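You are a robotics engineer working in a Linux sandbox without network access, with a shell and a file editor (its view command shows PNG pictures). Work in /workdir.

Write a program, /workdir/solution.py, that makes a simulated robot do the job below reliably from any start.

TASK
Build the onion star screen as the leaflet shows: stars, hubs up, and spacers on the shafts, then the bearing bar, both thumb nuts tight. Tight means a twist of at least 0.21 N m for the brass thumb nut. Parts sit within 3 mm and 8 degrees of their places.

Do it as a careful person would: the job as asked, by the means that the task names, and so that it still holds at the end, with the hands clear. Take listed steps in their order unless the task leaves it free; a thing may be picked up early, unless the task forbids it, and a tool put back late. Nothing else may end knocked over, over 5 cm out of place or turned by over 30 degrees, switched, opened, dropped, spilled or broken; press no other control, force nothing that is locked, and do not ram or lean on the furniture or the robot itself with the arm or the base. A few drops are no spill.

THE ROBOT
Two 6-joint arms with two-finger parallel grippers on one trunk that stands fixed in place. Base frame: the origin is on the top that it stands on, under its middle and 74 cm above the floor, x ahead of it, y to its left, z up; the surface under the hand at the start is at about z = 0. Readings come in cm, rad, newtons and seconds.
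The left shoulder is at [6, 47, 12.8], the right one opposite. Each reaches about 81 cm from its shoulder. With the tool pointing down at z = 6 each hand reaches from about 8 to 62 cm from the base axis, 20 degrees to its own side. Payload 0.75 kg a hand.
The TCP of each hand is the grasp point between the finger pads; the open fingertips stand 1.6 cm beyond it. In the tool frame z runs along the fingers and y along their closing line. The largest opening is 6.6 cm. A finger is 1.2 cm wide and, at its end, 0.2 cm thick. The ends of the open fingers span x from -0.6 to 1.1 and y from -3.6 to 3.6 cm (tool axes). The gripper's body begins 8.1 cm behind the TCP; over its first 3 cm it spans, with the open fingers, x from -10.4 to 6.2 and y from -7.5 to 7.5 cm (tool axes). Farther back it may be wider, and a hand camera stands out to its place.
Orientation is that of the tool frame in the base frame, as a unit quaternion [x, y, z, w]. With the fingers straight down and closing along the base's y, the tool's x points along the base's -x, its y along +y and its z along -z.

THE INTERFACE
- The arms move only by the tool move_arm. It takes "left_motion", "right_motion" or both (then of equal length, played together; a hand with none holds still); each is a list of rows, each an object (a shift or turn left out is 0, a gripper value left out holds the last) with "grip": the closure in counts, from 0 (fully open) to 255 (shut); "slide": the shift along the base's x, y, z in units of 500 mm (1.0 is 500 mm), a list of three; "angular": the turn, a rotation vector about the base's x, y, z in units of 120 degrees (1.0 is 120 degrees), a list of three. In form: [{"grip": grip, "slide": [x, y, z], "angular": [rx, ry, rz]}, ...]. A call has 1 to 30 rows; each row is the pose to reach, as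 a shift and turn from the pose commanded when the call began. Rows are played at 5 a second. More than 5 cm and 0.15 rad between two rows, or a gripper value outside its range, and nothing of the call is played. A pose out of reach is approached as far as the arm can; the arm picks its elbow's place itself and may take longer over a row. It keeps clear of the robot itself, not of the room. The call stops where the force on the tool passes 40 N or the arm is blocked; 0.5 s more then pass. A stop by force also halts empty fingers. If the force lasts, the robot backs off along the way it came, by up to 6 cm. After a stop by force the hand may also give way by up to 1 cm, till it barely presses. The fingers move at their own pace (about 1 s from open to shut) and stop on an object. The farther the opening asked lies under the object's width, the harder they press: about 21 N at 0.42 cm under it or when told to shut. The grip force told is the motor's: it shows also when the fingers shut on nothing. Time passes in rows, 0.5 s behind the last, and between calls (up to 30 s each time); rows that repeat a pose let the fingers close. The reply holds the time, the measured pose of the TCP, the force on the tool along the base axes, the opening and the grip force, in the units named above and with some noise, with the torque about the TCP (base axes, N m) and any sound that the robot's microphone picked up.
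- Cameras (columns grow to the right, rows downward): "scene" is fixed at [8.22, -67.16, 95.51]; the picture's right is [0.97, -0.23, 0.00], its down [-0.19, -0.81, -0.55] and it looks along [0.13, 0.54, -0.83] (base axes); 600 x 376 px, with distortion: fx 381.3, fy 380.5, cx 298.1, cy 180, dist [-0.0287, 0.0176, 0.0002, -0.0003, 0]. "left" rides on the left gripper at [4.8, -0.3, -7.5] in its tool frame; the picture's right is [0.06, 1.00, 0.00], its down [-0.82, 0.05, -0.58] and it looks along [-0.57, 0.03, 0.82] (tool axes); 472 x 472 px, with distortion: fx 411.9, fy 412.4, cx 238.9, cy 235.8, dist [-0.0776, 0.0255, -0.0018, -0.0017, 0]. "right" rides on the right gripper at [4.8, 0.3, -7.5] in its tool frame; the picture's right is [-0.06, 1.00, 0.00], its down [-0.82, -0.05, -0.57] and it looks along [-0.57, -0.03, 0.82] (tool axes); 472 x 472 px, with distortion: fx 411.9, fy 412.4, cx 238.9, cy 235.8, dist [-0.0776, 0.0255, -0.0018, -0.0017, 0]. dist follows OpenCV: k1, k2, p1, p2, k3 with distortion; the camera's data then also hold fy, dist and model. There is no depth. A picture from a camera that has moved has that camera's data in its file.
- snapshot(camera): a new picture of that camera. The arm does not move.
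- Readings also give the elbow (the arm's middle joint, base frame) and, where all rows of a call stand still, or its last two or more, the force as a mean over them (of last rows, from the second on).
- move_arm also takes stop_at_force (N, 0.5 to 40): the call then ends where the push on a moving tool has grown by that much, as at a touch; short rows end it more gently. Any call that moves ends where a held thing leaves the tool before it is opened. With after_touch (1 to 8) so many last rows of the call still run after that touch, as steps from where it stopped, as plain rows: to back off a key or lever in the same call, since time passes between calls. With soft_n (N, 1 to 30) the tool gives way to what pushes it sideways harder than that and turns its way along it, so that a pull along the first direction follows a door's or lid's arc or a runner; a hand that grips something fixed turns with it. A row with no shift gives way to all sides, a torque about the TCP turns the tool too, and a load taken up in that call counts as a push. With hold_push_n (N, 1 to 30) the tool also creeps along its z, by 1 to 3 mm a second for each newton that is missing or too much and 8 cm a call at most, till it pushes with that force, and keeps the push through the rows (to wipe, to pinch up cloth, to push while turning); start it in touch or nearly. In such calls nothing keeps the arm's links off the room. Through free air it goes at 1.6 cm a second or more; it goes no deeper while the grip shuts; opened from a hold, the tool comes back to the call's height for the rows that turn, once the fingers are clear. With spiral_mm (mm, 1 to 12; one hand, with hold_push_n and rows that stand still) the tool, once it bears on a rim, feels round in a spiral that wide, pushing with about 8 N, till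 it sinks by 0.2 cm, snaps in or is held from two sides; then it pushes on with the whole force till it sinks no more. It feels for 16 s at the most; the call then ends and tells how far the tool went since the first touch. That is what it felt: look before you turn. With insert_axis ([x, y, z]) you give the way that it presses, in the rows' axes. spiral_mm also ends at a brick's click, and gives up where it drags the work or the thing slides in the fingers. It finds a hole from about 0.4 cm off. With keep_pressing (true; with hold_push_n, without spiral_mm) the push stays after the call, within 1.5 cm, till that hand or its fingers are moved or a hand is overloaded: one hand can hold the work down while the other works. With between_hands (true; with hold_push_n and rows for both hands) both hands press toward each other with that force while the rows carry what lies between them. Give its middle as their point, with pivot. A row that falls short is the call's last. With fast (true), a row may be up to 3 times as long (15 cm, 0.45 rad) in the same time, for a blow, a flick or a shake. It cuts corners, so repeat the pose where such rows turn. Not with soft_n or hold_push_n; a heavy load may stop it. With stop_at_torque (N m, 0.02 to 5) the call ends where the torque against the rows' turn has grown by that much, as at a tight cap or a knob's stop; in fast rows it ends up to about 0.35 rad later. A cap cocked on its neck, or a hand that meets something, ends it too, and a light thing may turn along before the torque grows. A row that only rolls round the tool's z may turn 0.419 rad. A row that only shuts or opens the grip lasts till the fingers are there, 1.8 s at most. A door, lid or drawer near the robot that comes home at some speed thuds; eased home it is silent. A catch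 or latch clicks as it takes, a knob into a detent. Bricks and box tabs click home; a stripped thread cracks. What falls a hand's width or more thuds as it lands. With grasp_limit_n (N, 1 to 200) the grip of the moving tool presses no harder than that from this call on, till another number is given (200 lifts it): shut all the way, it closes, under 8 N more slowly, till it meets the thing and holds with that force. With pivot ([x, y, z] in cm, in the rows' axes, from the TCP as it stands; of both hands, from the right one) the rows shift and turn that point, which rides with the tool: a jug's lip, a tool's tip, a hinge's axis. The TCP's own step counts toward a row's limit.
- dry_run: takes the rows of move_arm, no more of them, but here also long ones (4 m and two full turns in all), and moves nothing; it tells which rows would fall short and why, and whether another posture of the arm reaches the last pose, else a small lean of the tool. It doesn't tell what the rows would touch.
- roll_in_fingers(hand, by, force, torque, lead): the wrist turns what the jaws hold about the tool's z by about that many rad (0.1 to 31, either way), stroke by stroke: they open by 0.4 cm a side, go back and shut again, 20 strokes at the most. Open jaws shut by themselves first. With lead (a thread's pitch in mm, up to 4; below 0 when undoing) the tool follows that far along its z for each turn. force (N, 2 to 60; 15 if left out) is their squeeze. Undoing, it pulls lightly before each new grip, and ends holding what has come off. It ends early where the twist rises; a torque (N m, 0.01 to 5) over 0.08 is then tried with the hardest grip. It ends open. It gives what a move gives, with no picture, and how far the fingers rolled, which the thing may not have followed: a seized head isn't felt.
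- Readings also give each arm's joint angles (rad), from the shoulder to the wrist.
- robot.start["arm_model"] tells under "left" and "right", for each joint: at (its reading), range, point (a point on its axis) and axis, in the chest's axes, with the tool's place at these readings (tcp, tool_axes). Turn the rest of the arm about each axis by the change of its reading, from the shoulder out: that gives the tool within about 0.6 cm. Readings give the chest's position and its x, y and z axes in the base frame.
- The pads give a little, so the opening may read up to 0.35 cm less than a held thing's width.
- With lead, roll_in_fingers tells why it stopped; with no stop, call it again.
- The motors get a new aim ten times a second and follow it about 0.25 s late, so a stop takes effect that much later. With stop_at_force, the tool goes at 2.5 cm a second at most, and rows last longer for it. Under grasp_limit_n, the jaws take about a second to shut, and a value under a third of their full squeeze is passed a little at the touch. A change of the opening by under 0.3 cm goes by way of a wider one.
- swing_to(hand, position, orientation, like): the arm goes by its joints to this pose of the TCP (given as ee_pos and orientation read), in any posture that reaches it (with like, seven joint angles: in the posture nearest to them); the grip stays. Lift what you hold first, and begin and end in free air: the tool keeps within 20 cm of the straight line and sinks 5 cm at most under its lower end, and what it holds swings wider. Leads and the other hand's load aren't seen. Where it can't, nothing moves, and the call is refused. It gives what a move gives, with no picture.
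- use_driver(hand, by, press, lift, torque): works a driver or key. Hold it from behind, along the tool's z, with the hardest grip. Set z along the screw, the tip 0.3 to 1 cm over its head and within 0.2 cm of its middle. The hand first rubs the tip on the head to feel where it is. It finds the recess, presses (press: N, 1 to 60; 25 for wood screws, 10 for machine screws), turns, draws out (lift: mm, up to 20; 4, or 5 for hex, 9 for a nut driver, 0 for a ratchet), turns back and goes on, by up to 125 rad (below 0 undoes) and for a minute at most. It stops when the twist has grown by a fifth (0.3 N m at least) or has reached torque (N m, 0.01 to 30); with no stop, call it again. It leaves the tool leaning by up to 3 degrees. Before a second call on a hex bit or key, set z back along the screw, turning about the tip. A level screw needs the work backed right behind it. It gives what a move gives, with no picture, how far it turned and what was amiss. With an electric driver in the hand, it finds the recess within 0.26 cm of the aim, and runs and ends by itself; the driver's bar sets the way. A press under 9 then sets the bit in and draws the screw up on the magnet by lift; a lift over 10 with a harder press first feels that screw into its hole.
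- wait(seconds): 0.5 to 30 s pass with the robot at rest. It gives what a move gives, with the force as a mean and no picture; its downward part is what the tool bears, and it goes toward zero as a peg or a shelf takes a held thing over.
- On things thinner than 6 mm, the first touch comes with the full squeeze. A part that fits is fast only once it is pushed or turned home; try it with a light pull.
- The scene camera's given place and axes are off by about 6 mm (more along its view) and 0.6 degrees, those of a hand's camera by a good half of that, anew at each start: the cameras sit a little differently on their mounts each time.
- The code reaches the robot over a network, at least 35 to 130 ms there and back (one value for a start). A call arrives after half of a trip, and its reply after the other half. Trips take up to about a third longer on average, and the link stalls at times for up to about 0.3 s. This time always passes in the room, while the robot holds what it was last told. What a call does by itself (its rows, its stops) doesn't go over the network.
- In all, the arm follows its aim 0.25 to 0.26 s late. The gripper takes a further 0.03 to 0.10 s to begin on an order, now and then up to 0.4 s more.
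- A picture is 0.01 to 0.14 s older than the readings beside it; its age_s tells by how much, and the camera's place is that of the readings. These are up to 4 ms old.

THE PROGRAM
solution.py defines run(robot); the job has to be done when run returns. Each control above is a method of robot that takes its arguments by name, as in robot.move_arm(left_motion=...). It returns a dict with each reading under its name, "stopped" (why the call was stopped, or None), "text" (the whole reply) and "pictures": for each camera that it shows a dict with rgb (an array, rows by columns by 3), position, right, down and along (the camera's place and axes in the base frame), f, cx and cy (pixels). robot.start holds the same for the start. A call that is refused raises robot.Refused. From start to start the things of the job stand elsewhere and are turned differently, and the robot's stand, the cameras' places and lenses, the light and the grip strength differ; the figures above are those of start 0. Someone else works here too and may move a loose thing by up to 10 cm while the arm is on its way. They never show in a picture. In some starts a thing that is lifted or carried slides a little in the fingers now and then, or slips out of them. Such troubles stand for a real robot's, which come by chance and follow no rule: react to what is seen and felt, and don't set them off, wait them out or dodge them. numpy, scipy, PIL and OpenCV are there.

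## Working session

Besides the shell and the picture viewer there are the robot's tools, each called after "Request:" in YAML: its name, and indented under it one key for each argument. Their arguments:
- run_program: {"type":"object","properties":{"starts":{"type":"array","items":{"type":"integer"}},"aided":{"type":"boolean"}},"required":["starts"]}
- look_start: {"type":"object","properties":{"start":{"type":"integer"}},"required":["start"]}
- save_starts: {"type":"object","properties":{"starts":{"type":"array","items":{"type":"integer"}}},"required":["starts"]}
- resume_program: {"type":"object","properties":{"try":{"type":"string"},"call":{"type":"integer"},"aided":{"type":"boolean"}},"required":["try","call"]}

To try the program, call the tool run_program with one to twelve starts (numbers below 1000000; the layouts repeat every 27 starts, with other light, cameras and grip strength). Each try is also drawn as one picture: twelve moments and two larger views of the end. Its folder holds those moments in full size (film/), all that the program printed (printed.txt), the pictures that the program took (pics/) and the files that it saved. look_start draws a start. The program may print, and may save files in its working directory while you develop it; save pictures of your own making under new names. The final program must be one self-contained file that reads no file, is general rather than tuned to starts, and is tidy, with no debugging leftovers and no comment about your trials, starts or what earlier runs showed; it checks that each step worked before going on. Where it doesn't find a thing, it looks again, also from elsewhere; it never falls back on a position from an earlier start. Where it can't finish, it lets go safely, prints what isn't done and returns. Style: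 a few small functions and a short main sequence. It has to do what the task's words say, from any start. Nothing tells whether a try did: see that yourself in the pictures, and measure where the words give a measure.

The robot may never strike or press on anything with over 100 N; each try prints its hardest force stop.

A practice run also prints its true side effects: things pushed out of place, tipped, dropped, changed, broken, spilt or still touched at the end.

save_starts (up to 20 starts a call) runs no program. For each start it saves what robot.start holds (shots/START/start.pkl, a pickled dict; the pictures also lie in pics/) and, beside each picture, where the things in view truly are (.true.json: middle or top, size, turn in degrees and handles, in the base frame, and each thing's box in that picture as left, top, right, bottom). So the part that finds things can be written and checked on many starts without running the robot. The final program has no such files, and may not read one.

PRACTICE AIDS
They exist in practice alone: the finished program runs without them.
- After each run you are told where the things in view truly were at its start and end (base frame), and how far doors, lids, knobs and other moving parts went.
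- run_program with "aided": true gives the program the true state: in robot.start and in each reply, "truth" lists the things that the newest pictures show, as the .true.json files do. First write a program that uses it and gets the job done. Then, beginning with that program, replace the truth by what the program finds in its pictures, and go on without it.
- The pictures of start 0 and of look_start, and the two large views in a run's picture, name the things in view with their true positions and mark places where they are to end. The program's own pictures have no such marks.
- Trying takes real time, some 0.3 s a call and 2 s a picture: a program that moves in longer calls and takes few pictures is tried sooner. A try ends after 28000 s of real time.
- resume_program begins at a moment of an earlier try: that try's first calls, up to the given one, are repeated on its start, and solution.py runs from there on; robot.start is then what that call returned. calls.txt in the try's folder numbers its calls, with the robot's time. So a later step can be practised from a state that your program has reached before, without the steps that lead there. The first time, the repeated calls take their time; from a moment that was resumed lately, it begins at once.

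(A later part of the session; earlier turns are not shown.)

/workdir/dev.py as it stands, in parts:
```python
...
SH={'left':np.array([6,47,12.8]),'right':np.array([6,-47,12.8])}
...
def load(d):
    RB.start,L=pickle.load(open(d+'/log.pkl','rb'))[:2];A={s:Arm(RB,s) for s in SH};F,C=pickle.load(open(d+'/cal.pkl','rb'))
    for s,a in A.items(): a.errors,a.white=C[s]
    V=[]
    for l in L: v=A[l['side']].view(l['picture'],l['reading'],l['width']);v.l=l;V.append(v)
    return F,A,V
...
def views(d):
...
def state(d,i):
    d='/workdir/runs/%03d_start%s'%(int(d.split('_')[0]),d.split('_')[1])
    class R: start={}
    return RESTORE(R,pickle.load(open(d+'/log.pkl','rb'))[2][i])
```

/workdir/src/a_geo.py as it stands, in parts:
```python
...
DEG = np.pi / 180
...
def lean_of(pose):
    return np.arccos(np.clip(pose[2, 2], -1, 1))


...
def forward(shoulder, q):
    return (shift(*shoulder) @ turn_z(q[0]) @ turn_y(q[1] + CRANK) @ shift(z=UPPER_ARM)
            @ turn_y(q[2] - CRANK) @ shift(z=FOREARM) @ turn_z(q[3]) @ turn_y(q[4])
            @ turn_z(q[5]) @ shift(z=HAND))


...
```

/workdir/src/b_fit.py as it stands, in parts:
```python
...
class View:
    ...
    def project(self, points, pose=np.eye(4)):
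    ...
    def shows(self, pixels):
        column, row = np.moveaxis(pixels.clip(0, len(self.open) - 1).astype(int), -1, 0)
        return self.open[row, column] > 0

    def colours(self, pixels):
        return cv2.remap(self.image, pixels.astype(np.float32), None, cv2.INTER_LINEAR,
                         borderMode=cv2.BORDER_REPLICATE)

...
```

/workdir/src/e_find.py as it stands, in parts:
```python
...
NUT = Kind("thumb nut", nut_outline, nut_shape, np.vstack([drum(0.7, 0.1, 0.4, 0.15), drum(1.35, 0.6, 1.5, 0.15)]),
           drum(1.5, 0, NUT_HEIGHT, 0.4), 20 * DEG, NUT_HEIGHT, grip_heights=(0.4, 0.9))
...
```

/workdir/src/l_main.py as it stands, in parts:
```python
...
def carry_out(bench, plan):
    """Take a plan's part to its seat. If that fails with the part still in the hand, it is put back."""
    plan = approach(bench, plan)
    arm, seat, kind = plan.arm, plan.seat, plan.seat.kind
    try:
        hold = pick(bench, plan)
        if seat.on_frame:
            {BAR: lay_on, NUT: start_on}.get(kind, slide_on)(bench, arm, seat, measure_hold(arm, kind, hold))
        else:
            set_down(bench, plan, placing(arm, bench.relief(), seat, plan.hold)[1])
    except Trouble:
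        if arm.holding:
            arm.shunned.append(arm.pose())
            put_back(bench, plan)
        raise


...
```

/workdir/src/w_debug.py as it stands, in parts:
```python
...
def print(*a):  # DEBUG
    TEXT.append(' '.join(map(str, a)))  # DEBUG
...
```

```bash
cd /workdir && cat src/h_plan.py src/c_shapes.py; cat dev.py
```

```text
# ---------------------------------------------------------------- choosing how to take a part

FINGERTIPS = shift(0.27, 0, 1.6)
HOVER = 2.5
ROOM_TO_GRASP, ROOM_TO_RELEASE = 1.2, 0.8
ARM_MIDDLE, ARM_WIDTH = shift(2.66, -0.81, 0.55) @ turn_z(200 * DEG), 0.8
RELEASE_LEANS = {SPACER: (0, 180, 15, 165, 30, 150), NUT: (0, 15, 30, 45, 55, 90, 180)}


@dataclass
class Seat:
    """Where a part is to go, and how far above that it must be held to get there."""
    kind: Kind
    pose: np.ndarray
    entry: float
    on_frame: bool = True


@dataclass
class Plan:
    """Which arm takes which part, by what hold and across what width, to which seat."""
    cost: float
    arm: Arm
    part: Part
    hold: np.ndarray
    width: float
    seat: Seat

    @property
    def grasp(self):
        return self.part.pose @ self.hold


def hold_of(heading, tilt, height):
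    """The tool's pose in the part's frame."""
    return shift(z=height + 0.6 * abs(np.sin(tilt))) @ pointing(heading, tilt) @ inv(FINGERTIPS)


def strain(arm, pose, rise):
    """A cost for working between a pose and one above it; infinite if the arm can't."""
    if arm.leeway(pose) < 0.08 or arm.leeway(raised(pose, rise)) < 0.08:
        return np.inf
    q = inverse(arm.shoulder, raised(pose, rise))
    failures = sum(norm(to_twist(inv(pose) @ other) * [1, 1, 0.5, 10, 10, 10]) < 5 for other in arm.shunned)
    return 1.5 * q[3] ** 2 + 0.3 * q[5] ** 2 + 6 * max(0, 0.9 - q[2]) + 3 * failures


def crowding(relief, body, pose):
    return sum(cost for margin, cost in zip(MARGINS, (0.5, 2.0, np.inf)) if relief.overlap(body, pose, margin) > 0)


def shortfall(relief, kind, release):
    """How far above a part's seat the hand has to stop, to keep clear of the shafts."""
    return max(0.0, relief.overlap(hand_body(kind.width + ROOM_TO_RELEASE), release, MARGINS[-1]) + 0.5)


def placing(arm, relief, seat, hold):
    """The cheapest of the alike turns of a part on its seat: the cost and the part's pose."""
    body, options = hand_body(seat.kind.width + ROOM_TO_RELEASE), []
    for turn in np.arange(0, 2 * np.pi - 0.01, seat.kind.period):
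        pose = shift(*seat.pose[:3, 3]) @ turn_z(turn) @ shift(*-seat.pose[:3, 3]) @ seat.pose
        cost = strain(arm, pose @ hold, seat.entry + 1.6)
        if cost < np.inf and seat.on_frame and seat.kind.height == HUB_HEIGHT:
            fall = shortfall(relief, seat.kind, pose @ hold)
            cost += 0.5 * fall if pose[2, 3] + fall < HEX_TOP - 1.2 else np.inf
        elif cost < np.inf:
            cost += crowding(relief, body, pose @ hold)
        options.append((cost, pose))
    return min(options, key=lambda option: option[0])


def best_of(plans, part, relief):
    """The cheapest of the plans for a part, with the costs of taking and placing it added. None if none can be done."""
    best, limit, resting = None, np.inf, part.resting
    for plan in sorted(plans, key=lambda plan: plan.cost):
        grasp = resting @ plan.hold
        plan.cost += (grasp[2, 1] / 0.2) ** 2 if abs(grasp[2, 1]) < 0.45 and grasp[2, 2] < -0.3 else np.inf
        if plan.cost < limit:
            plan.cost += strain(plan.arm, grasp, HOVER + 2)
        if plan.cost < limit:
            plan.cost += crowding(relief, hand_body(plan.width + ROOM_TO_GRASP), grasp)
        if plan.cost < limit:
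            plan.cost += placing(plan.arm, relief, plan.seat, plan.hold)[0]
        if plan.cost < limit:
            best, limit = plan, plan.cost
    return best


def plan_transfer(arms, relief, part, seat):
    """The best way to take an upright part and put it on a seat, or None."""
    kind, plans = part.kind, []
    headings, offsets = ((-90, 90), range(-6, 7, 2)) if kind is BAR else (range(0, 360, 10), [0])
    tilts = (0,) if kind is NUT and seat.on_frame else (15, 20, 25, 8, 32, 0, 40, -10, 50, -20)
    for height, tilt, heading, offset in itertools.product(kind.grip_heights, tilts, headings, offsets):
        cost = ((tilt - tilts[0]) / 15) ** 2 + 2 * (height - kind.grip_heights[0]) + 4 * abs(offset)
        hold = shift(y=offset) @ hold_of(heading * DEG, tilt * DEG, height)
        plans += [Plan(cost, arm, part, hold, kind.width, seat) for arm in arms]
    return best_of(plans, part, relief)


def free_places(bench, part):
    """Seats on the table with room all round for a part, roomy and near ones first."""
    taken = bench.relief(part).widened[MARGINS[-1]] > 0
    room = ndimage.distance_transform_edt(~taken)[::10, ::10] * CELL - part.kind.bulk[:, 0].max()
    cost, places = 0.08 * norm(MAP[::10, ::10] - part.middle, axis=-1) - np.minimum(room, 7), []
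    for cell in sorted(zip(*np.nonzero(room > 1.2)), key=lambda cell: cost[cell]):
        x, y, _ = MAP[::10, ::10][cell]
        if 10 < x < 48 and abs(y) < 36 and all(norm(other[:2, 3] - (x, y)) > 6 for other in places):
            places.append(shift(x, y))
    if part.kind is BAR:
        places = [] if bench.bar_rest is None else [bench.bar_rest]
    return [Seat(part.kind, place, 1.5, False) for place in places]


def plan_by_way_of_table(bench, part, seat):
    """A plan that puts the part down at a place from which one of the arms can fit it well, or None."""
    relief, plans = bench.relief(part), []
    for place in free_places(bench, part):
        first = plan_transfer(bench.arms, relief, part, place)
        second = first and plan_transfer(bench.arms, relief, Part(part.kind, place.pose), seat)
        if second:
            first.cost += 2 * second.cost
            plans.append(first)
            if second.cost < 3.5:
                break
    return min(plans, key=lambda plan: plan.cost, default=None)


def pinches(kind):
    """Where a fallen part can be pinched (closing along y), its width there, and the leans that it may be let go at,
    each with a cost. From a small lean it topples upright; the dearest ones only get it out into the open."""
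    leans = [((min(lean, 180 - lean) if kind is SPACER else lean) ** 1.5 / 100, lean)
             for lean in RELEASE_LEANS.get(kind, (0, 15, 30, 45, 55, 65, 180))]
    if kind in STARS:
        return [(turn_z(k * kind.period) @ ARM_MIDDLE, ARM_WIDTH, leans) for k in range(6)]
    across = [(shift(z=1.05) @ turn_z(heading * DEG), kind.width, leans) for heading in range(0, 360, 10)]
    endwise = [(shift(*kind.middle) @ turn_z(heading * DEG) @ turn_x(90 * DEG), kind.height, [(10, 60), (10, 140)])
               for heading in (0, 120, 240)]
    return across + endwise if kind in ROUND else []


def plan_righting(bench, arms, part):
    """The best way to take a part that lies on its side or upside down and turn it upright, or None."""
    places, plans = free_places(bench, part)[:5], []
    for site, width, leans in pinches(part.kind):
        for cost, lean in leans if abs((part.pose @ site)[2, 1]) < 0.45 else ():
            tipped = turn_y(lean * DEG) @ inv(site)
            tipped = raised(tipped, 0.2 - apply(tipped, part.kind.bulk)[:, 2].min())
            seats = [replace(place, pose=place.pose @ tipped) for place in places]
            for tilt, wrist in itertools.product(range(max(20, lean - 60), min(180, lean + 85) + 1, 5), (0, np.pi)):
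                depth = 0.5 if part.kind in STARS else 0.5 * np.sin(tilt * DEG) ** 6
                hold = site @ pointing(0, tilt * DEG) @ shift(z=depth) @ turn_z(wrist) @ inv(FINGERTIPS)
                slant = (1 + (part.pose @ hold)[2, 2]) ** 2 + (1 + (tipped @ hold)[2, 2]) ** 2
                plans += [Plan(cost + 2 * slant, arm, part, hold, width, seat) for arm in arms for seat in seats]
    return best_of(plans, part, bench.relief(part))


def viewpoints(arm, relief, target, distance, heading):
    """Tool poses from which the camera sees the target, the best first."""
    options = []
    for pitch, turn in itertools.product((25, 10, 40, -10, 52, 62), (0, -25, 25, -50, 50, -90, 90)):
        bearing = heading + turn * DEG
        eye = target + apply(turn_z(bearing) @ turn_y(-pitch * DEG), distance * UP)
        pose = aiming(eye, target, bearing)
        cost = strain(arm, pose, 0) + abs(pitch - 25) / 20 + abs(turn) / 60
        if cost < np.inf and relief.overlap(hand_body(WIDE_OPEN), pose, MARGINS[1]) < -1:
            hidden = relief.overlap(np.linspace(target, eye, 30)[3:], np.eye(4), MARGINS[1]) > 0
            options.append((cost + 4 * hidden, pose))
    return [pose for _, pose in sorted(options, key=lambda option: option[0])]


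# ---------------------------------------------------------------- the kit
# Each thing has its origin under its middle. Hexagons have a corner on x; frame and bar run along y.

SHAFTS, POSTS = (-5.9, 0.0, 5.9), (-11.8, 11.8)
COLLAR_TOP, HEX_TOP, POST_TOP, SHAFT_TOP, STUD_TOP = 1.81, 12.27, 12.97, 14.2, 14.97
HUB_HEIGHT, BAR_HEIGHT, NUT_HEIGHT, REST_HEIGHT = 2.2, 0.8, 1.6, 1.4
BASE_CORNERS = np.array([(1, -1), (1, 1), (-1, 1), (-1, -1), (1, -1)]) * [4.43, 13.44]
BASE_RIM = chain(BASE_CORNERS, 1.35, 0.5, YELLOW)
UPRIGHTS = ([(y, 0.66, 1.9, HEX_TOP) for y in SHAFTS] + [(y, 0.42, HEX_TOP, 14.0) for y in SHAFTS]
            + [(y, 0.74, 1.4, 12.9) for y in POSTS] + [(y, 0.34, POST_TOP, 14.9) for y in POSTS])
STAR_ARM = np.array([(0.98, -1.24), (1.8, -1.35), (2.57, -1.22), (3.28, -0.81), (3.8, -0.24), (4.1, 0.36),
                     (3.77, 0.57), (3.29, -0.04), (2.75, -0.4), (2.13, -0.51), (1.57, -0.3)])
STAR_ARMS = [STAR_ARM @ turn_z(k * np.pi / 3)[:2, :2] for k in range(6)]
STAR_RIM = np.vstack([chain(corners, 1.11, 0.3) for corners in STAR_ARMS])
BORE = chain(hexagon(0.845), HUB_HEIGHT, 0.12, -BRIGHT)
NUT_KNURL = chain([(1.45 + 0.05 * np.cos(18 * angle)) * turn_z(angle)[:2, 0]
                   for angle in np.linspace(0, 2 * np.pi, 109)], NUT_HEIGHT, 1)
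BAR_RIM = np.vstack([chain(np.array(side) * k, BAR_HEIGHT, 0.5, BRIGHT) for k in (1, -1)
                     for side in ([(2.0, -12.5), (2.0, 12.5)], [(1, 13.5), (-1, 13.5)])])
BAR_HOLES = np.vstack([arc(y, BAR_HEIGHT, 0.525, 16, -BRIGHT) for y in SHAFTS]
                      + [arc(y, BAR_HEIGHT, 0.43, 12, -BRIGHT) for y in POSTS])
LEAFLET = np.array([(19.5, 21, 33.8), (0, 21, 0), (0, -21, 0), (19.5, -21, 33.8), (19.5, -21, 0), (19.5, 21, 0)])
FINGER = np.array([(-0.15, 0, 1.65), (0.9, 0, 1.65), (0.9, 0.2, 1.65), (2.05, 2.85, -4.5),
                   (-2.3, 0.6, -4.5), (-4, 1, -9), (-2, 5, -6)])


def base_shape(eye):
    collars = [silhouette(arc(y, COLLAR_TOP, 1.685, 28, -YELLOW), 1.35, eye) for y in SHAFTS]
    return unhidden(np.vstack([silhouette(BASE_RIM, 0.0, eye)] + collars), eye, UPRIGHTS)


def frame_shape(eye):
    edges = [flanks(y, 0.48, 13.0, 13.9, eye, 4) for y in SHAFTS]
    edges += [straight((*corner, 2.2), (*corner, 12.1), 12) for y in SHAFTS for corner in hexagon(0.81, y)[:6]]
    edges += [chain(hexagon(0.81, y), HEX_TOP, 0.3) for y in SHAFTS]
    for y in POSTS:
        edges += [flanks(y, 0.79, 2.0, 12.8, eye, 20), flanks(y, 0.39, 13.4, 14.8, eye, 5), arc(y, POST_TOP, 0.79, 14)]
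    return np.vstack([base_shape(eye), unhidden(np.vstack(edges), eye, UPRIGHTS)])


def star_outline(colour, eye):
    arms = unhidden(silhouette(STAR_RIM, 0.1, eye), eye, [(0, 1.5, 0, HUB_HEIGHT)])
    arms[:, 6:] = colour
    hub = arc(0, 2.15, 1.48, 40)
    return np.vstack([arms, hub[~facing(hub, eye) & (eye[2] > 0)]])


def spacer_outline(eye):
    return np.vstack([silhouette(arc(0, 2.13, 1.49, 60, -BRIGHT), 0.06, eye),
                      flanks(0, 1.49, 0.2, 2.0, eye, 6, -BRIGHT)])


def nut_outline(eye):
    return silhouette(arc(0, NUT_HEIGHT, 1.44, 70, YELLOW), 0.48, eye)


def nut_shape(eye):
    """The knurled band, the hole, and the boss under the band."""
    if abs(eye[2]) > 0.5 * norm(eye):
        seen, far = (NUT_HEIGHT, 0.5) if eye[2] > 0 else (0.5, NUT_HEIGHT)
        side = NUT_KNURL[NUT_KNURL[:, :2] @ eye[:2] > 2.1 + 0.45 * norm(eye[:2])]
        band = [at_level(NUT_KNURL, seen, eye), at_level(side, far, eye)]
    else:
        band = [nut_outline(eye), flanks(0, 1.48, 0.55, 1.55, eye, 8, YELLOW)]
    boss = unhidden(arc(0, 0.0, 0.78, 40), eye, [(0, 1.45, 0.48, NUT_HEIGHT), (0, 0.72, 0.02, 0.48)])
    return np.vstack(band + [boss, on_end(arc(0, NUT_HEIGHT, 0.428, 30), 0.0, eye)])


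def with_holes(outline, holes):
    return outline, lambda eye: np.vstack([outline(eye), on_end(holes, 0.0, eye)])


def bar_outline(_eye):
    return np.vstack([BAR_RIM] + [arc(y, BAR_HEIGHT, 0.925, 24, ORANGE) for y in SHAFTS])


def block(xs, ys, zs, gap=0.9):
    """Points on the faces of a box."""
    ticks = [np.linspace(low, high, int(np.ceil((high - low) / gap)) + 1) for low, high in (xs, ys, zs)]
    points = np.stack(np.meshgrid(*ticks), -1).reshape(-1, 3)
    return points[((points == points.min(0)) | (points == points.max(0))).any(1)]


BASE_PLATE = block(*BASE_CORNERS[[3, 1]].T, (0, 0), 0.13)


def drum(radius, foot, top, gap, bore=0.0):
    """Points that fill a cylinder."""
    return np.vstack([arc(0, z, ring, int(2 * np.pi * ring / gap) + 1)[:, :3] for ring in np.arange(radius, bore, -gap)
                      for z in np.linspace(foot, top, int((top - foot) / gap / 2) + 2)])


def star_solid():
    arm = np.array([(x, y, z) for x, y, z in np.mgrid[1:4.2:0.15, -1.4:0.6:0.15, 0.1:1.1:0.3].reshape(3, -1).T
                    if cv2.pointPolygonTest(STAR_ARM.astype(np.float32), (x, y), True) > 0.03])
    return np.vstack([apply(turn_z(k * np.pi / 3), arm) for k in range(6)] + [drum(1.4, 0.1, 2.1, 0.15)])


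@cache
def hand_body(opening):
    """Points on the hand, in the tool frame."""
    finger = np.vstack([block((-0.3 - 2.3 * t, 0.95 + 2.0 * t), (0.5 * t, 0.25 + 2.55 * t), (z, z))
                        for z in np.linspace(1.65, -7, 12) for t in [min(1, (1.65 - z) / 6.15)]]) + [0, opening / 2, 0]
    return np.vstack([finger, finger * [1, -1, 1], block((-3.5, 3), (-7.4, 7.4), (-9.8, -7)),
                      block((3, 6.2), (-1.2, 1.2), (-9.2, -7)), block((-11, -3.5), (-2.8, 2.8), (-13.5, -9.4)),
                      block((-3.5, 3.5), (-3.5, 3.5), (-23, -9.8), 1.8)])
import pickle,sys,glob,json,time,os
for _f in sorted(glob.glob('/workdir/src/[a-w]_*.py')): exec(compile(open(_f).read(),_f,'exec'))
del print
np.set_printoptions(precision=3,suppress=True,linewidth=180)
SH={'left':np.array([6,47,12.8]),'right':np.array([6,-47,12.8])}
MOUNT0={'left':from_twist([4.766,-0.3368,-7.4207,-0.4899,-0.4615,1.4601]),'right':from_twist([4.767,0.3308,-7.6369,-0.4693,-0.4979,1.5748])}
OFF={'left':np.array([.023,-.004,-.001,-.048,.023,-.055]),'right':np.array([-.025,-.007,.012,.068,-.007,-.057])}
DM={'left':[.082,.008,.196,.003,-.005,-.004],'right':[-.198,-.44,.28,-.002,0,.001]}
def camT(c):
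    M=shift(*c['position']);M[:3,:3]=Rotation.from_matrix(np.c_[c['right'],c['down'],c['along']]).as_matrix();return M
def truecam(c,s): return forward(SH[s],inverse(SH[s],camT(c)@inv(MOUNT0[s]))+OFF[s])@MOUNT0[s]@from_twist(DM[s])
def grid(ims,cols):
    ims=list(ims)
    while len(ims)%cols: ims.append(np.zeros_like(ims[0]))
    return np.vstack([np.hstack(ims[i:i+cols]) for i in range(0,len(ims),cols)])
def overlay(v,items,sc=1,crop=None,text='',gain=1):
    im=cv2.resize((v.picture['rgb']*float(gain)).clip(0,255).astype(np.uint8),None,fx=sc,fy=sc,interpolation=cv2.INTER_CUBIC if sc>=1 else cv2.INTER_AREA)
    cs,_=cv2.findContours(cv2.resize(v.open,None,fx=sc,fy=sc),cv2.RETR_LIST,cv2.CHAIN_APPROX_SIMPLE);cv2.drawContours(im,cs,-1,(0,0,255),1)
    for k,(shape,pose) in enumerate(items):
        for u in v.project(shape((inv(pose)@v.camera)[:3,3])[:,:3],pose):
            if (abs(u)<2000).all(): cv2.circle(im,tuple(np.round(((u+.5)*sc-.5)*8).astype(int)),5,[(255,0,255),(0,255,255),(255,255,0)][k%3],-1,cv2.LINE_AA,3)
    if crop:
        u=(v.project(np.array([0,0,1.]),items[0][1])-crop/2).clip(0,472-crop).astype(int)*sc;u=u.astype(int);n=int(crop*sc);im=im[u[1]:u[1]+n,u[0]:u[0]+n]
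    im=im[::-1,::-1,::-1].copy();cv2.putText(im,text,(3,14),0,.45,(0,255,255),1);return im
class RB: pass
def load(d):
    RB.start,L=pickle.load(open(d+'/log.pkl','rb'))[:2];A={s:Arm(RB,s) for s in SH};F,C=pickle.load(open(d+'/cal.pkl','rb'))
    for s,a in A.items(): a.errors,a.white=C[s]
    V=[]
    for l in L: v=A[l['side']].view(l['picture'],l['reading'],l['width']);v.l=l;V.append(v)
    return F,A,V
def truth(k):
    th={}
    for f in glob.glob(f'/workdir/shots/{k%27}/pics/*.true.json'):
        for t in json.load(open(f))['things']: th[tuple(t['centre'])]=t
    return list(th.values())
KINDS={k.name:k for k in KIT}
def views(d):
    if not os.path.isdir(d): d='/workdir/runs/%03d_start%s'%(int(d.split('_')[0]),d.split('_')[1])
    L=pickle.load(open(d+'/log.pkl','rb'))[1];RB.start=pickle.load(open('/workdir/shots/0/start.pkl','rb'));A={s:Arm(RB,s) for s in SH}
    class VV:
        log=L;arms=A
        def __len__(s): return len(L)
        def __getitem__(s,i):
            l=L[i];a=A[l['side']];a.errors,a.white=[(m['errors'],m['white']) for m in L if m['side']==l['side']][-1];a.given_mount=l['given'];p=dict(l['picture'])
            if 'rgb' not in p: p['rgb']=cv2.imdecode(p['png'],1)
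            v=a.view(p,l['reading'],l['width']);v.l=l;v.arm=a;v.tool=a.pose(v.reading);return v
    return VV()
def state(d,i):
    d='/workdir/runs/%03d_start%s'%(int(d.split('_')[0]),d.split('_')[1])
    class R: start={}
    return RESTORE(R,pickle.load(open(d+'/log.pkl','rb'))[2][i])
```

```bash
cd /workdir && export OMP_NUM_THREADS=1 && cat src/w_debug.py && cat > t19.py <<'E'
from dev import *
d=sys.argv[1];a,b=int(sys.argv[2]),int(sys.argv[3])
P=pickle.load(open('/workdir/runs/%03d_start%s/log.pkl'%(int(d.split('_')[0]),d.split('_')[1]),'rb'))
M=P[3]
for m in M:
    if a<=m['pic']<=b:
        s=m['side'];r=m['reply']
        print(m['pic'],m['tag'],'rows',m['rows'],'goal',forward(SH[s],m['goal'])[:3,3].round(2),'at',forward(SH[s],m['joints'])[:3,3].round(2),'dq',((m['joints']-m['goal'])*1000).round(0),'way',m['way'].round(1),'F',r['contact_force'],r['moment'],r['width'])
E
python t19.py 33_52 151 154; grep -h " start " runs/03[123]_*/log.txt | awk '{print $3}' | sort -n | tr '\n' ' '; cat src/a_geo.py | sed -n 1,111p
```

```text
import builtins  # DEBUG
CALLS, CHECKS, RESUME, TEXT = [0], [], [None], []  # DEBUG
TRUTH = [[]]  # DEBUG
def print(*a):  # DEBUG
    TEXT.append(' '.join(map(str, a)))  # DEBUG
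class Counting:  # DEBUG
    def __init__(s, r): s.r, s.start, s.Refused = r, r.start, r.Refused  # DEBUG
    def __getattr__(s, n):  # DEBUG
        def g(**k):  # DEBUG
            reply = getattr(s.r, n)(**k); CALLS[0] += 1; TRUTH[0] = reply.get('truth', []); return reply  # DEBUG
        return g  # DEBUG
def SHOW(kind, pose):  # DEBUG
    if LOG: LOG[-1].setdefault('show', []).append((kind.name, pose))  # DEBUG
def CHECK(bench, name, **extra):  # DEBUG
    pack = lambda parts: [dict(vars(p), kind=p.kind.name) for p in parts]  # DEBUG
    CHECKS.append(pickle.loads(pickle.dumps(dict(name=name, call=CALLS[0], extra=extra, arms=[{k: v for k, v in vars(a).items() if k not in ('robot', 'reply')} for a in bench.arms], bench={k: pack(v) if k in ('loose', 'fitted') else v for k, v in vars(bench).items() if k not in ('arms', 'fixed', 'busy')}))))  # DEBUG
    print('CHECK', len(CHECKS) - 1, name, 'call', CALLS[0])  # DEBUG
def RESTORE(robot, c=None):  # DEBUG
    c, arms = c or RESUME[0], []  # DEBUG
    for state in c['arms']: a = Arm.__new__(Arm); vars(a).update(dict(shunned=[], parted_at=None, asked=state['reading'][:3, :3]) | state, robot=robot, reply=robot.start); arms.append(a)  # DEBUG
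    bench, kinds = Bench(arms, c['bench']['frame'], c['bench']['leaflet']), {k.name: k for k in KIT}  # DEBUG
    vars(bench).update({k: [Part(**dict(p, kind=kinds[p['kind']])) for p in v] if k in ('loose', 'fitted') else v for k, v in c['bench'].items()})  # DEBUG
    if vars(bench).get('rests'): bench.bar_rest = vars(bench).pop('rests')[0] @ shift(0, 8.5, 1.4)  # DEBUG
    CALLS[0] = c['call']  # DEBUG
    if 'left_ee_pos' in robot.start: [a.note(robot.start) for a in arms]  # DEBUG
    return bench  # DEBUG
work = run  # DEBUG
def run(robot):  # DEBUG
    import traceback  # DEBUG
    try:  # DEBUG
        work(Counting(robot))  # DEBUG
    except Exception:  # DEBUG
        print(traceback.format_exc())  # DEBUG
    for l in LOG: l['picture'] = {k: v for k, v in l['picture'].items() if k != 'rgb'} | {'png': cv2.imencode('.png', l['picture']['rgb'])[1]}  # DEBUG
    pickle.dump((robot.start, LOG, CHECKS, MOVES), open('log.pkl', 'wb'))  # DEBUG
    open('log.txt', 'w').write('\n'.join(TEXT))  # DEBUG
    builtins.print('\n'.join([t[-300:] for t in TEXT if t.startswith(('Try', 'Trace', 'ALL', 'Not'))])[-900:])  # DEBUG
151 ['move', 'reach_down', 'pick'] rows 4 goal [13.93 -4.28  1.96] at [13.76 -4.18  2.1 ] dq [-2. -7.  7. -1. -1. -2.] way [ 1.   1.   1.  -1.  -1.   0.2] F [0.9, -1.4, 2.8] [0.24, 0.02, -0.02] 4.18
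151 ['grip', 'pick', 'carry_out'] rows 4 goal [13.93 -4.28  1.96] at [13.82 -4.14  1.97] dq [ -1.  -8.  15.  -1. -10.  -2.] way [ 1.   1.   1.  -1.  -1.   0.2] F [0.1, -5.4, 6.4] [0.29, -0.01, 0.0] 2.71
151 ['move', 'pick', 'carry_out'] rows 4 goal [13.93 -4.28  4.96] at [13.87 -3.99  4.4 ] dq [-0.  4. 12.  0. -4. -2.] way [ 1.  -1.  -1.  -1.   1.   0.2] F [0.5, -1.3, -5.6] [-0.22, -0.08, 0.01] 2.71
152 ['move', 'travel', 'bring'] rows 15 goal [32.77  5.81 18.38] at [32.97  5.67 17.87] dq [ 4. 16. -9. -5.  1.  2.] way [ 1. -1.  1. -1. -1.  1.] F [8.4, -14.1, 2.6] [0.23, 0.08, 0.01] 2.71
153 ['move', 'settle', 'bring'] rows 5 goal [32.77  5.81 17.38] at [32.75  5.86 17.49] dq [ 1. -1. -2. -3.  5.  1.] way [-1.  -1.   1.   1.  -1.  -0.9] F [8.5, -12.0, 3.1] [0.22, 0.11, 0.0] 2.71
154 ['move', 'lower', 'put_over'] rows 3 goal [32.77  5.81 16.68] at [32.73  5.85 16.89] dq [-0. -2. -4. -0.  7.  0.] way [ 0.6 -1.   1.  -1.  -1.   1. ] F [8.7, -12.8, 2.7] [0.22, 0.13, 0.0] 2.71
154 ['move', 'lower', 'put_over'] rows 2 goal [32.77  5.81 16.38] at [32.77  5.9  16.72] dq [ 1. -7. -0. -1.  3.  1.] way [ 0.6 -0.8  1.  -1.  -1.   1. ] F [8.2, -10.5, 1.8] [0.17, 0.13, -0.01] 2.71
154 ['move', 'start_on', 'carry_out'] rows 2 goal [32.77  5.81 16.28] at [32.73  5.9  16.58] dq [ 0. -9.  5. -0. -2. -0.] way [ 0.6 -0.7  1.  -1.  -1.   1. ] F [7.8, -10.7, 1.6] [0.2, 0.16, -0.02] 2.71
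154 ['roll', 'start_on', 'carry_out'] rows 19 goal [32.34  6.1  16.28] at [32.16  6.22 17.  ] dq [ -5.  10. -40.   8.  53. -11.] way [ 0.6 -0.7  1.  -1.  -1.   1. ] F [1.1, -1.6, 0.4] [0.16, 0.02, 0.0] 2.71
154 ['grip', 'let_go', 'start_on'] rows 4 goal [32.34  6.1  16.28] at [32.18  6.18 16.99] dq [ -6.  11. -41.   9.  52. -12.] way [ 0.6 -0.7  1.  -1.  -1.   1. ] F [2.7, -4.5, 2.8] [0.22, 0.18, -0.02] 3.8
154 ['move', 'let_go', 'start_on'] rows 3 goal [32.34  6.1  18.78] at [32.23  6.12 19.34] dq [ -5.  22. -55.   9.  59.  -9.] way [ 0.6  1.  -1.  -1.   1.   0.1] F [-5.8, 9.8, -4.7] [-0.28, -0.14, 0.03] 3.8
154 ['move', 'travel', 'screw_down'] rows 30 goal [32.73  5.71 18.85] at [32.57  5.63 19.28] dq [  0.   6. -25.  -9.  25.  -1.] way [ 1.  1. -1.  1.  1. -1.] F [2.5, -1.7, 1.9] [0.16, 0.21, -0.03] 6.59
154 ['move', 'travel', 'screw_down'] rows 10 goal [32.83  5.61 18.87] at [32.81  5.47 19.24] dq [ -1.   1. -14.  -3.   7.  -4.] way [ 1.  1. -1.  1.  1. -1.] F [-1.3, 3.3, -2.0] [-0.18, -0.24, 0.05] 6.59
14.27 14.33 14.33 14.34 14.34 14.35 14.36 14.36 14.37 14.37 14.38 14.39 14.4 14.4 14.4 14.41 14.41 14.41 14.42 14.42 14.42 14.42 14.43 14.43 14.43 14.43 14.43 14.44 14.44 14.44 14.45 14.45 14.45 14.45 14.45 14.45 14.45 14.45 14.45 14.45 14.46 14.46 14.46 14.47 14.47 14.47 14.47 14.48 14.48 14.48 14.48 14.48 14.48 14.48 14.49 14.49 14.49 14.49 14.5 14.5 14.51 14.53 14.53 14.54 14.55 14.56 14.57 14.7 14.91 14.98 """Builds the onion star screen: five layers of stars and spacers, the bearing bar, two thumb nuts.

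Both hand cameras first look at the empty frame, which tells where it is and how far the arms' readings are off,
and then at the table. Each part is looked at again before it is taken, measured in the fingers, lowered onto its
seat and checked there. A part that has been moved or has slipped is searched for and, if need be, set upright.
"""
import itertools
from contextlib import suppress
from copy import copy
from dataclasses import dataclass, replace
from functools import cache, partial

import cv2
import numpy as np
from numpy.linalg import inv, norm
from scipy import ndimage
from scipy.optimize import least_squares
from scipy.spatial.transform import Rotation

# ---------------------------------------------------------------- poses (4 x 4, in cm and rad)

DEG = np.pi / 180
UP = np.array([0.0, 0.0, 1.0])


def shift(x=0.0, y=0.0, z=0.0):
    pose = np.eye(4)
    pose[:3, 3] = x, y, z
    return pose


def turn_x(angle):
    c, s = np.cos(angle), np.sin(angle)
    return np.array([[1, 0, 0, 0], [0, c, -s, 0], [0, s, c, 0], [0, 0, 0, 1]])


def turn_y(angle):
    c, s = np.cos(angle), np.sin(angle)
    return np.array([[c, 0, s, 0], [0, 1, 0, 0], [-s, 0, c, 0], [0, 0, 0, 1]])


def turn_z(angle):
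    c, s = np.cos(angle), np.sin(angle)
    return np.array([[c, -s, 0, 0], [s, c, 0, 0], [0, 0, 1, 0], [0, 0, 0, 1]])


def from_twist(twist):
    pose = shift(*twist[:3])
    pose[:3, :3] = cv2.Rodrigues(np.asarray(twist[3:6], float))[0]
    return pose


def to_twist(pose):
    return np.r_[pose[:3, 3], Rotation.from_matrix(pose[:3, :3]).as_rotvec()]


def apply(pose, points):
    return np.asarray(points) @ pose[:3, :3].T + pose[:3, 3]


def raised(pose, height):
    return shift(z=height) @ pose


def yaw_of(pose):
    return np.arctan2(-pose[0, 1], pose[1, 1])


def lean_of(pose):
    return np.arccos(np.clip(pose[2, 2], -1, 1))


def pointing(heading, tilt=0.0):
    """Tool turned to the heading, its fingers swung forward from straight down by the tilt."""
    return turn_z(heading) @ turn_y(np.pi - tilt)


def aiming(eye, target, heading):
    """Tool pose that has the hand camera at the eye, seeing the target between the fingertips."""
    upright = pointing(heading)
    swing = Rotation.align_vectors(np.subtract(target, eye), apply(upright, [-0.45, 0, 0.89]))[0]
    return from_twist(np.r_[eye, swing.as_rotvec()]) @ upright @ shift(-4.8, 0, 7.5)


# ---------------------------------------------------------------- kinematics

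UPPER_ARM, FOREARM, HAND, CRANK = 30.585, 30.0, 19.97, 0.19596
JOINT_LOW = np.array([-2.9, -1.7, 0.55, -2.0, 0.2, -2.95])
JOINT_HIGH = np.array([2.9, 1.18, 2.95, 2.0, 2.15, 2.95])
FRICTION_LAG = np.array([1.0, 10.0, 8.0, 0.5, 5.0, 1.0]) / 1000


def forward(shoulder, q):
    return (shift(*shoulder) @ turn_z(q[0]) @ turn_y(q[1] + CRANK) @ shift(z=UPPER_ARM)
            @ turn_y(q[2] - CRANK) @ shift(z=FOREARM) @ turn_z(q[3]) @ turn_y(q[4])
            @ turn_z(q[5]) @ shift(z=HAND))


def wrist_of(shoulder, pose):
    return pose[:3, 3] - HAND * pose[:3, 2] - shoulder


def inverse(shoulder, pose):
    x, y, z = wrist_of(shoulder, pose)
    cosine = (x * x + y * y + z * z - UPPER_ARM ** 2 - FOREARM ** 2) / (2 * UPPER_ARM * FOREARM)
    bend = np.arccos(np.clip(cosine, -1, 1))
    waist = np.arctan2(y, x)
    upper = np.arctan2(np.hypot(x, y), z) - np.arctan2(FOREARM * np.sin(bend), UPPER_ARM + FOREARM * np.cos(bend))
    m = (turn_z(waist) @ turn_y(upper + bend)).T @ pose
    return np.array([waist, upper - CRANK, bend + CRANK, np.arctan2(m[1, 2], m[0, 2]),
                     lean_of(m), np.arctan2(m[2, 1], -m[2, 0])])
```

```bash
cd /workdir && export OMP_NUM_THREADS=1 && cat src/b_fit.py | sed -n 60,155p && cat > t20.py <<'E'
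from dev import *
def wy(v,pts,pose):
    px=v.project(pts[None],pose);sh=v.shows(px)[0]>0
    if sh.mean()<.8: return None
    c=v.colours(px)[0][sh];r,g,b=np.log(c+.03).T
    return np.r_[np.percentile(r-g,[25,50,75]),np.percentile(g-b,[25,50,75]),np.median(c.max(1))]
for d in sorted(glob.glob('runs/03[123]_*')):
    V=views(d);name=d.split('/')[1].replace('start','');b=state(name,0)
    out=[];rest=[]
    barpick=[i for i,l in enumerate(V.log) if l['tag']=='measure_hold' and any(n=='bearing bar' for n,_ in l.get('show',[]))]
    for i,l in enumerate(V.log):
        for n,p in l.get('show',[]):
            if n=='thumb nut' and l['tag'] in('look_at',):
                r=wy(V[i],NUT.solid,p)
                if r is not None: out.append(np.r_[r,lean_of(p)/DEG])
        if barpick and i<barpick[0] and b.bar_rest is not None and (l['tag']=='survey' or i>=barpick[0]-2):
            for y in(-8.5,8.5):
                pts=np.array([(x,y+dy,0) for x in(-2.9,-2.7,2.7,2.9) for dy in(-.2,0,.2)])
                r=wy(V[i],pts,b.bar_rest)
                if r is not None: rest.append(r)
    print(name,'rest',np.median(rest,0)[[1,4,6]].round(2) if rest else None,'nut',*[o[[1,3,4,6,7]].round(2) for o in out[:3]])
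E
python t20.py
```

```text
        left = along[:, ::-1] * [1, -1]
        steps = np.arange(-reach - 1, reach + 1.01, 0.5)
        line = pixels[:, None] + left[:, None] * steps[:, None]
        profile = sum(self.colours(line + k * along[:, None]) for k in (-1.5, 0, 1.5)) / 3
        slope = (profile[:, 2:] - profile[:, :-2]) / (0.3 + 0.7 * profile[:, 1:-1].mean(2, keepdims=True))
        rise = np.where(edges[:, 6:].any(1, keepdims=True), (slope * edges[:, None, 6:]).sum(2),
                        norm(slope, axis=2) / 2)
        peaks = (rise[:, 1:-1] >= rise[:, 2:]) & (rise[:, 1:-1] > rise[:, :-2]) & (rise[:, 1:-1] > 0.016)
        merit = peaks * rise[:, 1:-1] * np.exp(-(steps[2:-2] / reach) ** 2)
        best = merit.argmax(1)
        before, top, after = (rise[np.arange(len(best)), best + k] for k in range(3))
        offset = steps[best + 2] + 0.25 * (before - after) / np.minimum(before - 2 * top + after, -1e-9)
        targets = pixels + left * offset[:, None]
        shown, found = self.shows(pixels), peaks.any(1) & self.shows(targets)
        return edges[shown, :3], targets[shown], left[shown], found[shown]

    def fit(self, shape, guess, spread, reaches):
        """Move a shape onto the picture's edges. The spread tells how far off the guess may be, in its own axes."""
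        pose, stiffness = guess, np.diag(1 / np.square(spread))
        for reach in reaches:
            points, targets, left, found = self.match(shape, pose, reach)
            if found.sum() < 10:
                return Fit(guess, 0.0, np.zeros((6, 6)))
            for _ in range(3):
                misses = np.array([((self.project(points, pose @ from_twist(nudge)) - targets) * left).sum(1)[found]
                                   for nudge in np.eye(7, 6) * 1e-4])
                miss, slopes = misses[6], (misses[:6] - misses[6]) / 1e-4
                weighted = slopes / (1 + (4 * miss / reach) ** 2) / (0.5 * reach) ** 2
                information = weighted @ slopes.T
                pull = weighted @ miss + stiffness @ to_twist(inv(guess) @ pose)
                pose = pose @ from_twist(-np.linalg.solve(information + stiffness, pull))
        return Fit(pose, np.exp(-miss ** 2 / 2).sum() / len(found), information)


def straight(start, end, count, colour=ANY):
    start, span = np.array(start, float), np.subtract(end, start)
    places = start + span * (np.arange(count)[:, None] + 0.5) / count
    return np.c_[places, np.tile(np.r_[span / norm(span), colour], (count, 1))]


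def arc(y, z, radius, count, colour=ANY, first=0.0, last=2 * np.pi):
    angles = first + (last - first) * (np.arange(count) + 0.5) / count
    c, s = np.cos(angles), np.sin(angles)
    return np.c_[radius * c, y + radius * s, np.full(count, z), -s, c, np.zeros(count), np.tile(colour, (count, 1))]


def chain(corners, z, gap, colour=ANY):
    return np.vstack([straight((*a, z), (*b, z), max(1, round(norm(np.subtract(b, a)) / gap)), colour)
                      for a, b in zip(corners, corners[1:])])


def hexagon(radius, y=0.0):
    return [(radius * np.cos(k * np.pi / 3), y + radius * np.sin(k * np.pi / 3)) for k in range(7)]


def facing(edges, eye):
    return (eye[0] - edges[:, 0]) * edges[:, 4] > (eye[1] - edges[:, 1]) * edges[:, 3]


def at_level(edges, z, eye):
    moved = edges.copy()
    moved[:, 2] = z
    moved[:, 3:6] *= 1 if eye[2] > z else -1
    return moved


def silhouette(rim, foot, eye):
    """The stretches of a prism's top rim and of its foot that border on what lies behind it."""
    near, top = facing(rim, eye), rim[0, 2]
    return np.vstack([at_level(rim[near != (eye[2] > top)], top, eye),
                      at_level(rim[near == (eye[2] > foot)], foot, eye)])


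def on_end(edges, foot, eye):
    """Edges that a prism has on both ends, on the end that the eye sees."""
    level = np.clip(eye[2], foot, edges[0, 2])
    return at_level(edges, level, eye) if abs(eye[2] - level) > 0.2 * norm(eye) else edges[:0]


def flanks(y, radius, foot, top, eye, count, colour=ANY):
    bearing = np.arctan2(eye[1] - y, eye[0])
    half = np.arccos(min(1.0, radius / np.hypot(eye[1] - y, eye[0])))
    right, left = ((radius * np.cos(a), y + radius * np.sin(a)) for a in (bearing + half, bearing - half))
    count = count if half > 1 else 0
    return np.vstack([straight((*right, foot), (*right, top), count, colour),
                      straight((*left, top), (*left, foot), count, colour)])


def unhidden(edges, eye, cylinders):
    """The edge points that none of the upright cylinders (y, radius, foot, top) hides."""
    for y, radius, foot, top in cylinders:
        ray, origin = eye - edges[:, :3], edges[:, :2] - [0, y]
        low, high = np.sort([np.clip((z - edges[:, 2]) / ray[:, 2], 0, 1) for z in (foot, top)], 0)
        nearest = np.clip(-(origin * ray[:, :2]).sum(1) / (ray[:, :2] ** 2).sum(1), low, high)
        edges = edges[(high < 1e-4) | (norm(origin + nearest[:, None] * ray[:, :2], axis=1) > radius)]
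    return edges
031_27 rest [0.17 0.17 0.84] nut [0.3  0.63 0.7  0.86 0.01] [0.28 0.58 0.67 0.8  0.03] [0.3  0.61 0.78 1.13 0.01]
031_28 rest [0.19 0.13 0.82] nut [0.29 0.53 0.6  0.95 0.05] [0.27 0.42 0.46 0.77 0.02] [0.29 0.59 0.67 0.93 0.01]
031_29 rest [0.16 0.15 0.82] nut [0.31 0.61 0.69 0.91 0.  ] [0.31 0.6  0.69 0.93 0.02] [0.24 0.71 0.81 1.17 0.02]
031_30 rest [0.16 0.17 0.84] nut [0.3  0.59 0.67 0.93 0.02] [0.3  0.59 0.67 0.84 0.03] [0.27 0.67 0.76 0.99 0.03]
031_31 rest [0.19 0.18 0.81] nut [0.28 0.54 0.6  0.72 0.01] [0.3  0.61 0.68 0.85 0.02] [0.3  0.58 0.76 1.   0.02]
031_32 rest [0.14 0.09 0.76] nut [0.28 0.49 0.56 0.82 0.01] [0.27 0.45 0.5  0.79 0.01] [0.28 0.61 0.71 1.08 0.01]
031_33 rest [0.14 0.12 0.77] nut [0.3  0.6  0.67 0.85 0.02] [0.3  0.64 0.8  0.97 0.01] [0.24 0.7  0.81 1.08 0.02]
031_34 rest [0.13 0.11 0.78] nut [0.3  0.59 0.67 0.89 0.03] [0.3  0.58 0.66 0.9  0.04] [0.3  0.58 0.65 0.79 0.04]
031_35 rest [0.18 0.17 0.85] nut [0.3  0.59 0.65 0.83 0.01] [0.29 0.57 0.65 0.94 0.03] [0.27 0.65 0.74 1.16 0.01]
031_36 rest [0.17 0.18 0.82] nut [0.3  0.62 0.69 0.84 0.02] [0.3  0.6  0.68 0.88 0.04] [0.29 0.6  0.69 0.76 0.01]
031_37 rest [0.16 0.16 0.79] nut [0.3  0.6  0.69 0.96 0.03] [0.31 0.6  0.79 1.03 0.01] [0.31 0.63 0.72 0.81 0.01]
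031_38 rest [0.19 0.18 0.84] nut [0.31 0.62 0.7  0.76 0.02] [0.31 0.68 0.78 0.87 0.02] [0.28 0.58 0.64 0.74 0.03]
032_39 rest [0.21 0.19 0.82] nut [0.31 0.62 0.69 0.84 0.02] [0.31 0.64 0.78 1.04 0.05] [0.25 0.69 0.8  1.01 0.01]
032_40 rest [0.14 0.14 0.79] nut [0.3  0.62 0.69 0.88 0.03] [0.3  0.62 0.7  0.93 0.02] [0.29 0.59 0.66 0.84 0.  ]
032_41 rest [0.15 0.13 0.8 ] nut [0.3  0.58 0.65 0.94 0.04] [0.29 0.54 0.6  0.9  0.03] [0.25 0.68 0.77 1.14 0.01]
032_42 rest [0.17 0.16 0.81] nut [0.29 0.58 0.65 0.9  0.03] [0.28 0.55 0.62 0.86 0.02] [0.26 0.66 0.75 1.19 0.02]
032_43 rest [0.2  0.19 0.82] nut [0.27 0.56 0.61 0.76 0.03] [0.31 0.61 0.69 0.79 0.02] [0.29 0.63 0.71 0.86 0.03]
032_44 rest [0.2  0.19 0.8 ] nut [0.31 0.69 0.78 0.98 0.02] [0.31 0.63 0.71 0.87 0.2 ] [0.21 0.73 0.85 1.15 0.03]
032_45 rest [0.12 0.11 0.78] nut [0.3  0.58 0.65 0.94 0.02] [0.3  0.59 0.67 0.92 0.02] [0.27 0.65 0.73 1.07 0.05]
032_46 rest [0.16 0.16 0.85] nut [0.3  0.71 0.79 0.88 0.02] [0.31 0.67 0.77 0.79 0.02] [0.21 0.74 0.83 1.15 0.03]
032_47 rest [0.12 0.11 0.74] nut [0.3  0.58 0.65 0.83 0.01] [0.24 0.35 0.39 0.55 0.06] [0.3  0.59 0.68 0.89 0.05]
032_48 rest None nut
032_49 rest [0.21 0.2  0.81] nut [0.31 0.66 0.74 0.96 0.02] [0.28 0.59 0.73 1.06 0.09] [0.31 0.65 0.75 0.91 0.  ]
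032_50 rest [0.19 0.16 0.78] nut [0.31 0.66 0.75 0.87 0.05] [0.3  0.61 0.68 0.91 0.03] [0.31 0.66 0.75 1.   0.06]
033_48 rest [0.18 0.15 0.8 ] nut [0.31 0.61 0.69 0.92 0.02] [0.27 0.55 0.6  0.8  0.06] [0.23 0.72 0.82 1.37 0.1 ]
033_51 rest [0.16 0.17 0.83] nut [0.3  0.65 0.72 0.81 0.02] [0.21 0.56 0.63 0.77 0.05] [0.31 0.69 0.79 0.73 0.04]
033_52 rest [0.12 0.09 0.78] nut [0.29 0.51 0.58 0.78 0.02] [0.25 0.47 0.52 0.7  0.09] [0.22 0.71 0.82 1.21 0.08]
033_53 rest [0.15 0.15 0.82] nut [0.3  0.68 0.76 0.93 0.03] [0.3  0.64 0.72 0.88 0.03] [0.23 0.72 0.82 1.18 0.01]
033_54 rest [0.16 0.16 0.8 ] nut [0.31 0.69 0.79 0.95 0.01] [0.29 0.64 0.72 0.73 0.06]
033_55 rest [0.13 0.12 0.77] nut [0.31 0.61 0.68 0.8  0.02] [0.28 0.49 0.54 0.75 0.02] [0.26 0.69 0.77 0.99 0.04]
033_56 rest [0.13 0.13 0.85] nut [0.31 0.64 0.71 0.94 0.03] [0.31 0.62 0.7  0.89 0.02] [0.23 0.71 0.82 1.17 0.01]
033_57 rest [0.16 0.16 0.79] nut [0.3  0.6  0.67 0.91 0.01] [0.3  0.61 0.68 0.87 0.01] [0.26 0.68 0.78 0.93 0.05]
033_58 rest [0.18 0.15 0.79] nut [0.28 0.47 0.53 0.7  0.01] [0.3  0.55 0.63 0.86 0.02] [0.3  0.52 0.69 0.96 0.  ]
033_59 rest [0.18 0.14 0.78] nut [0.3  0.55 0.63 0.93 0.01] [0.3  0.52 0.59 0.86 0.02] [0.25 0.65 0.75 1.05 0.02]
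033_60 rest [0.14 0.12 0.82] nut [0.29 0.55 0.61 0.9  0.01] [0.31 0.56 0.7  1.1  0.01] [0.28 0.61 0.69 0.95 0.02]
033_61 rest [0.18 0.16 0.81] nut [0.3  0.6  0.68 0.92 0.02] [0.3  0.61 0.69 0.87 0.05] [0.31 0.6  0.68 0.84 0.03]
```

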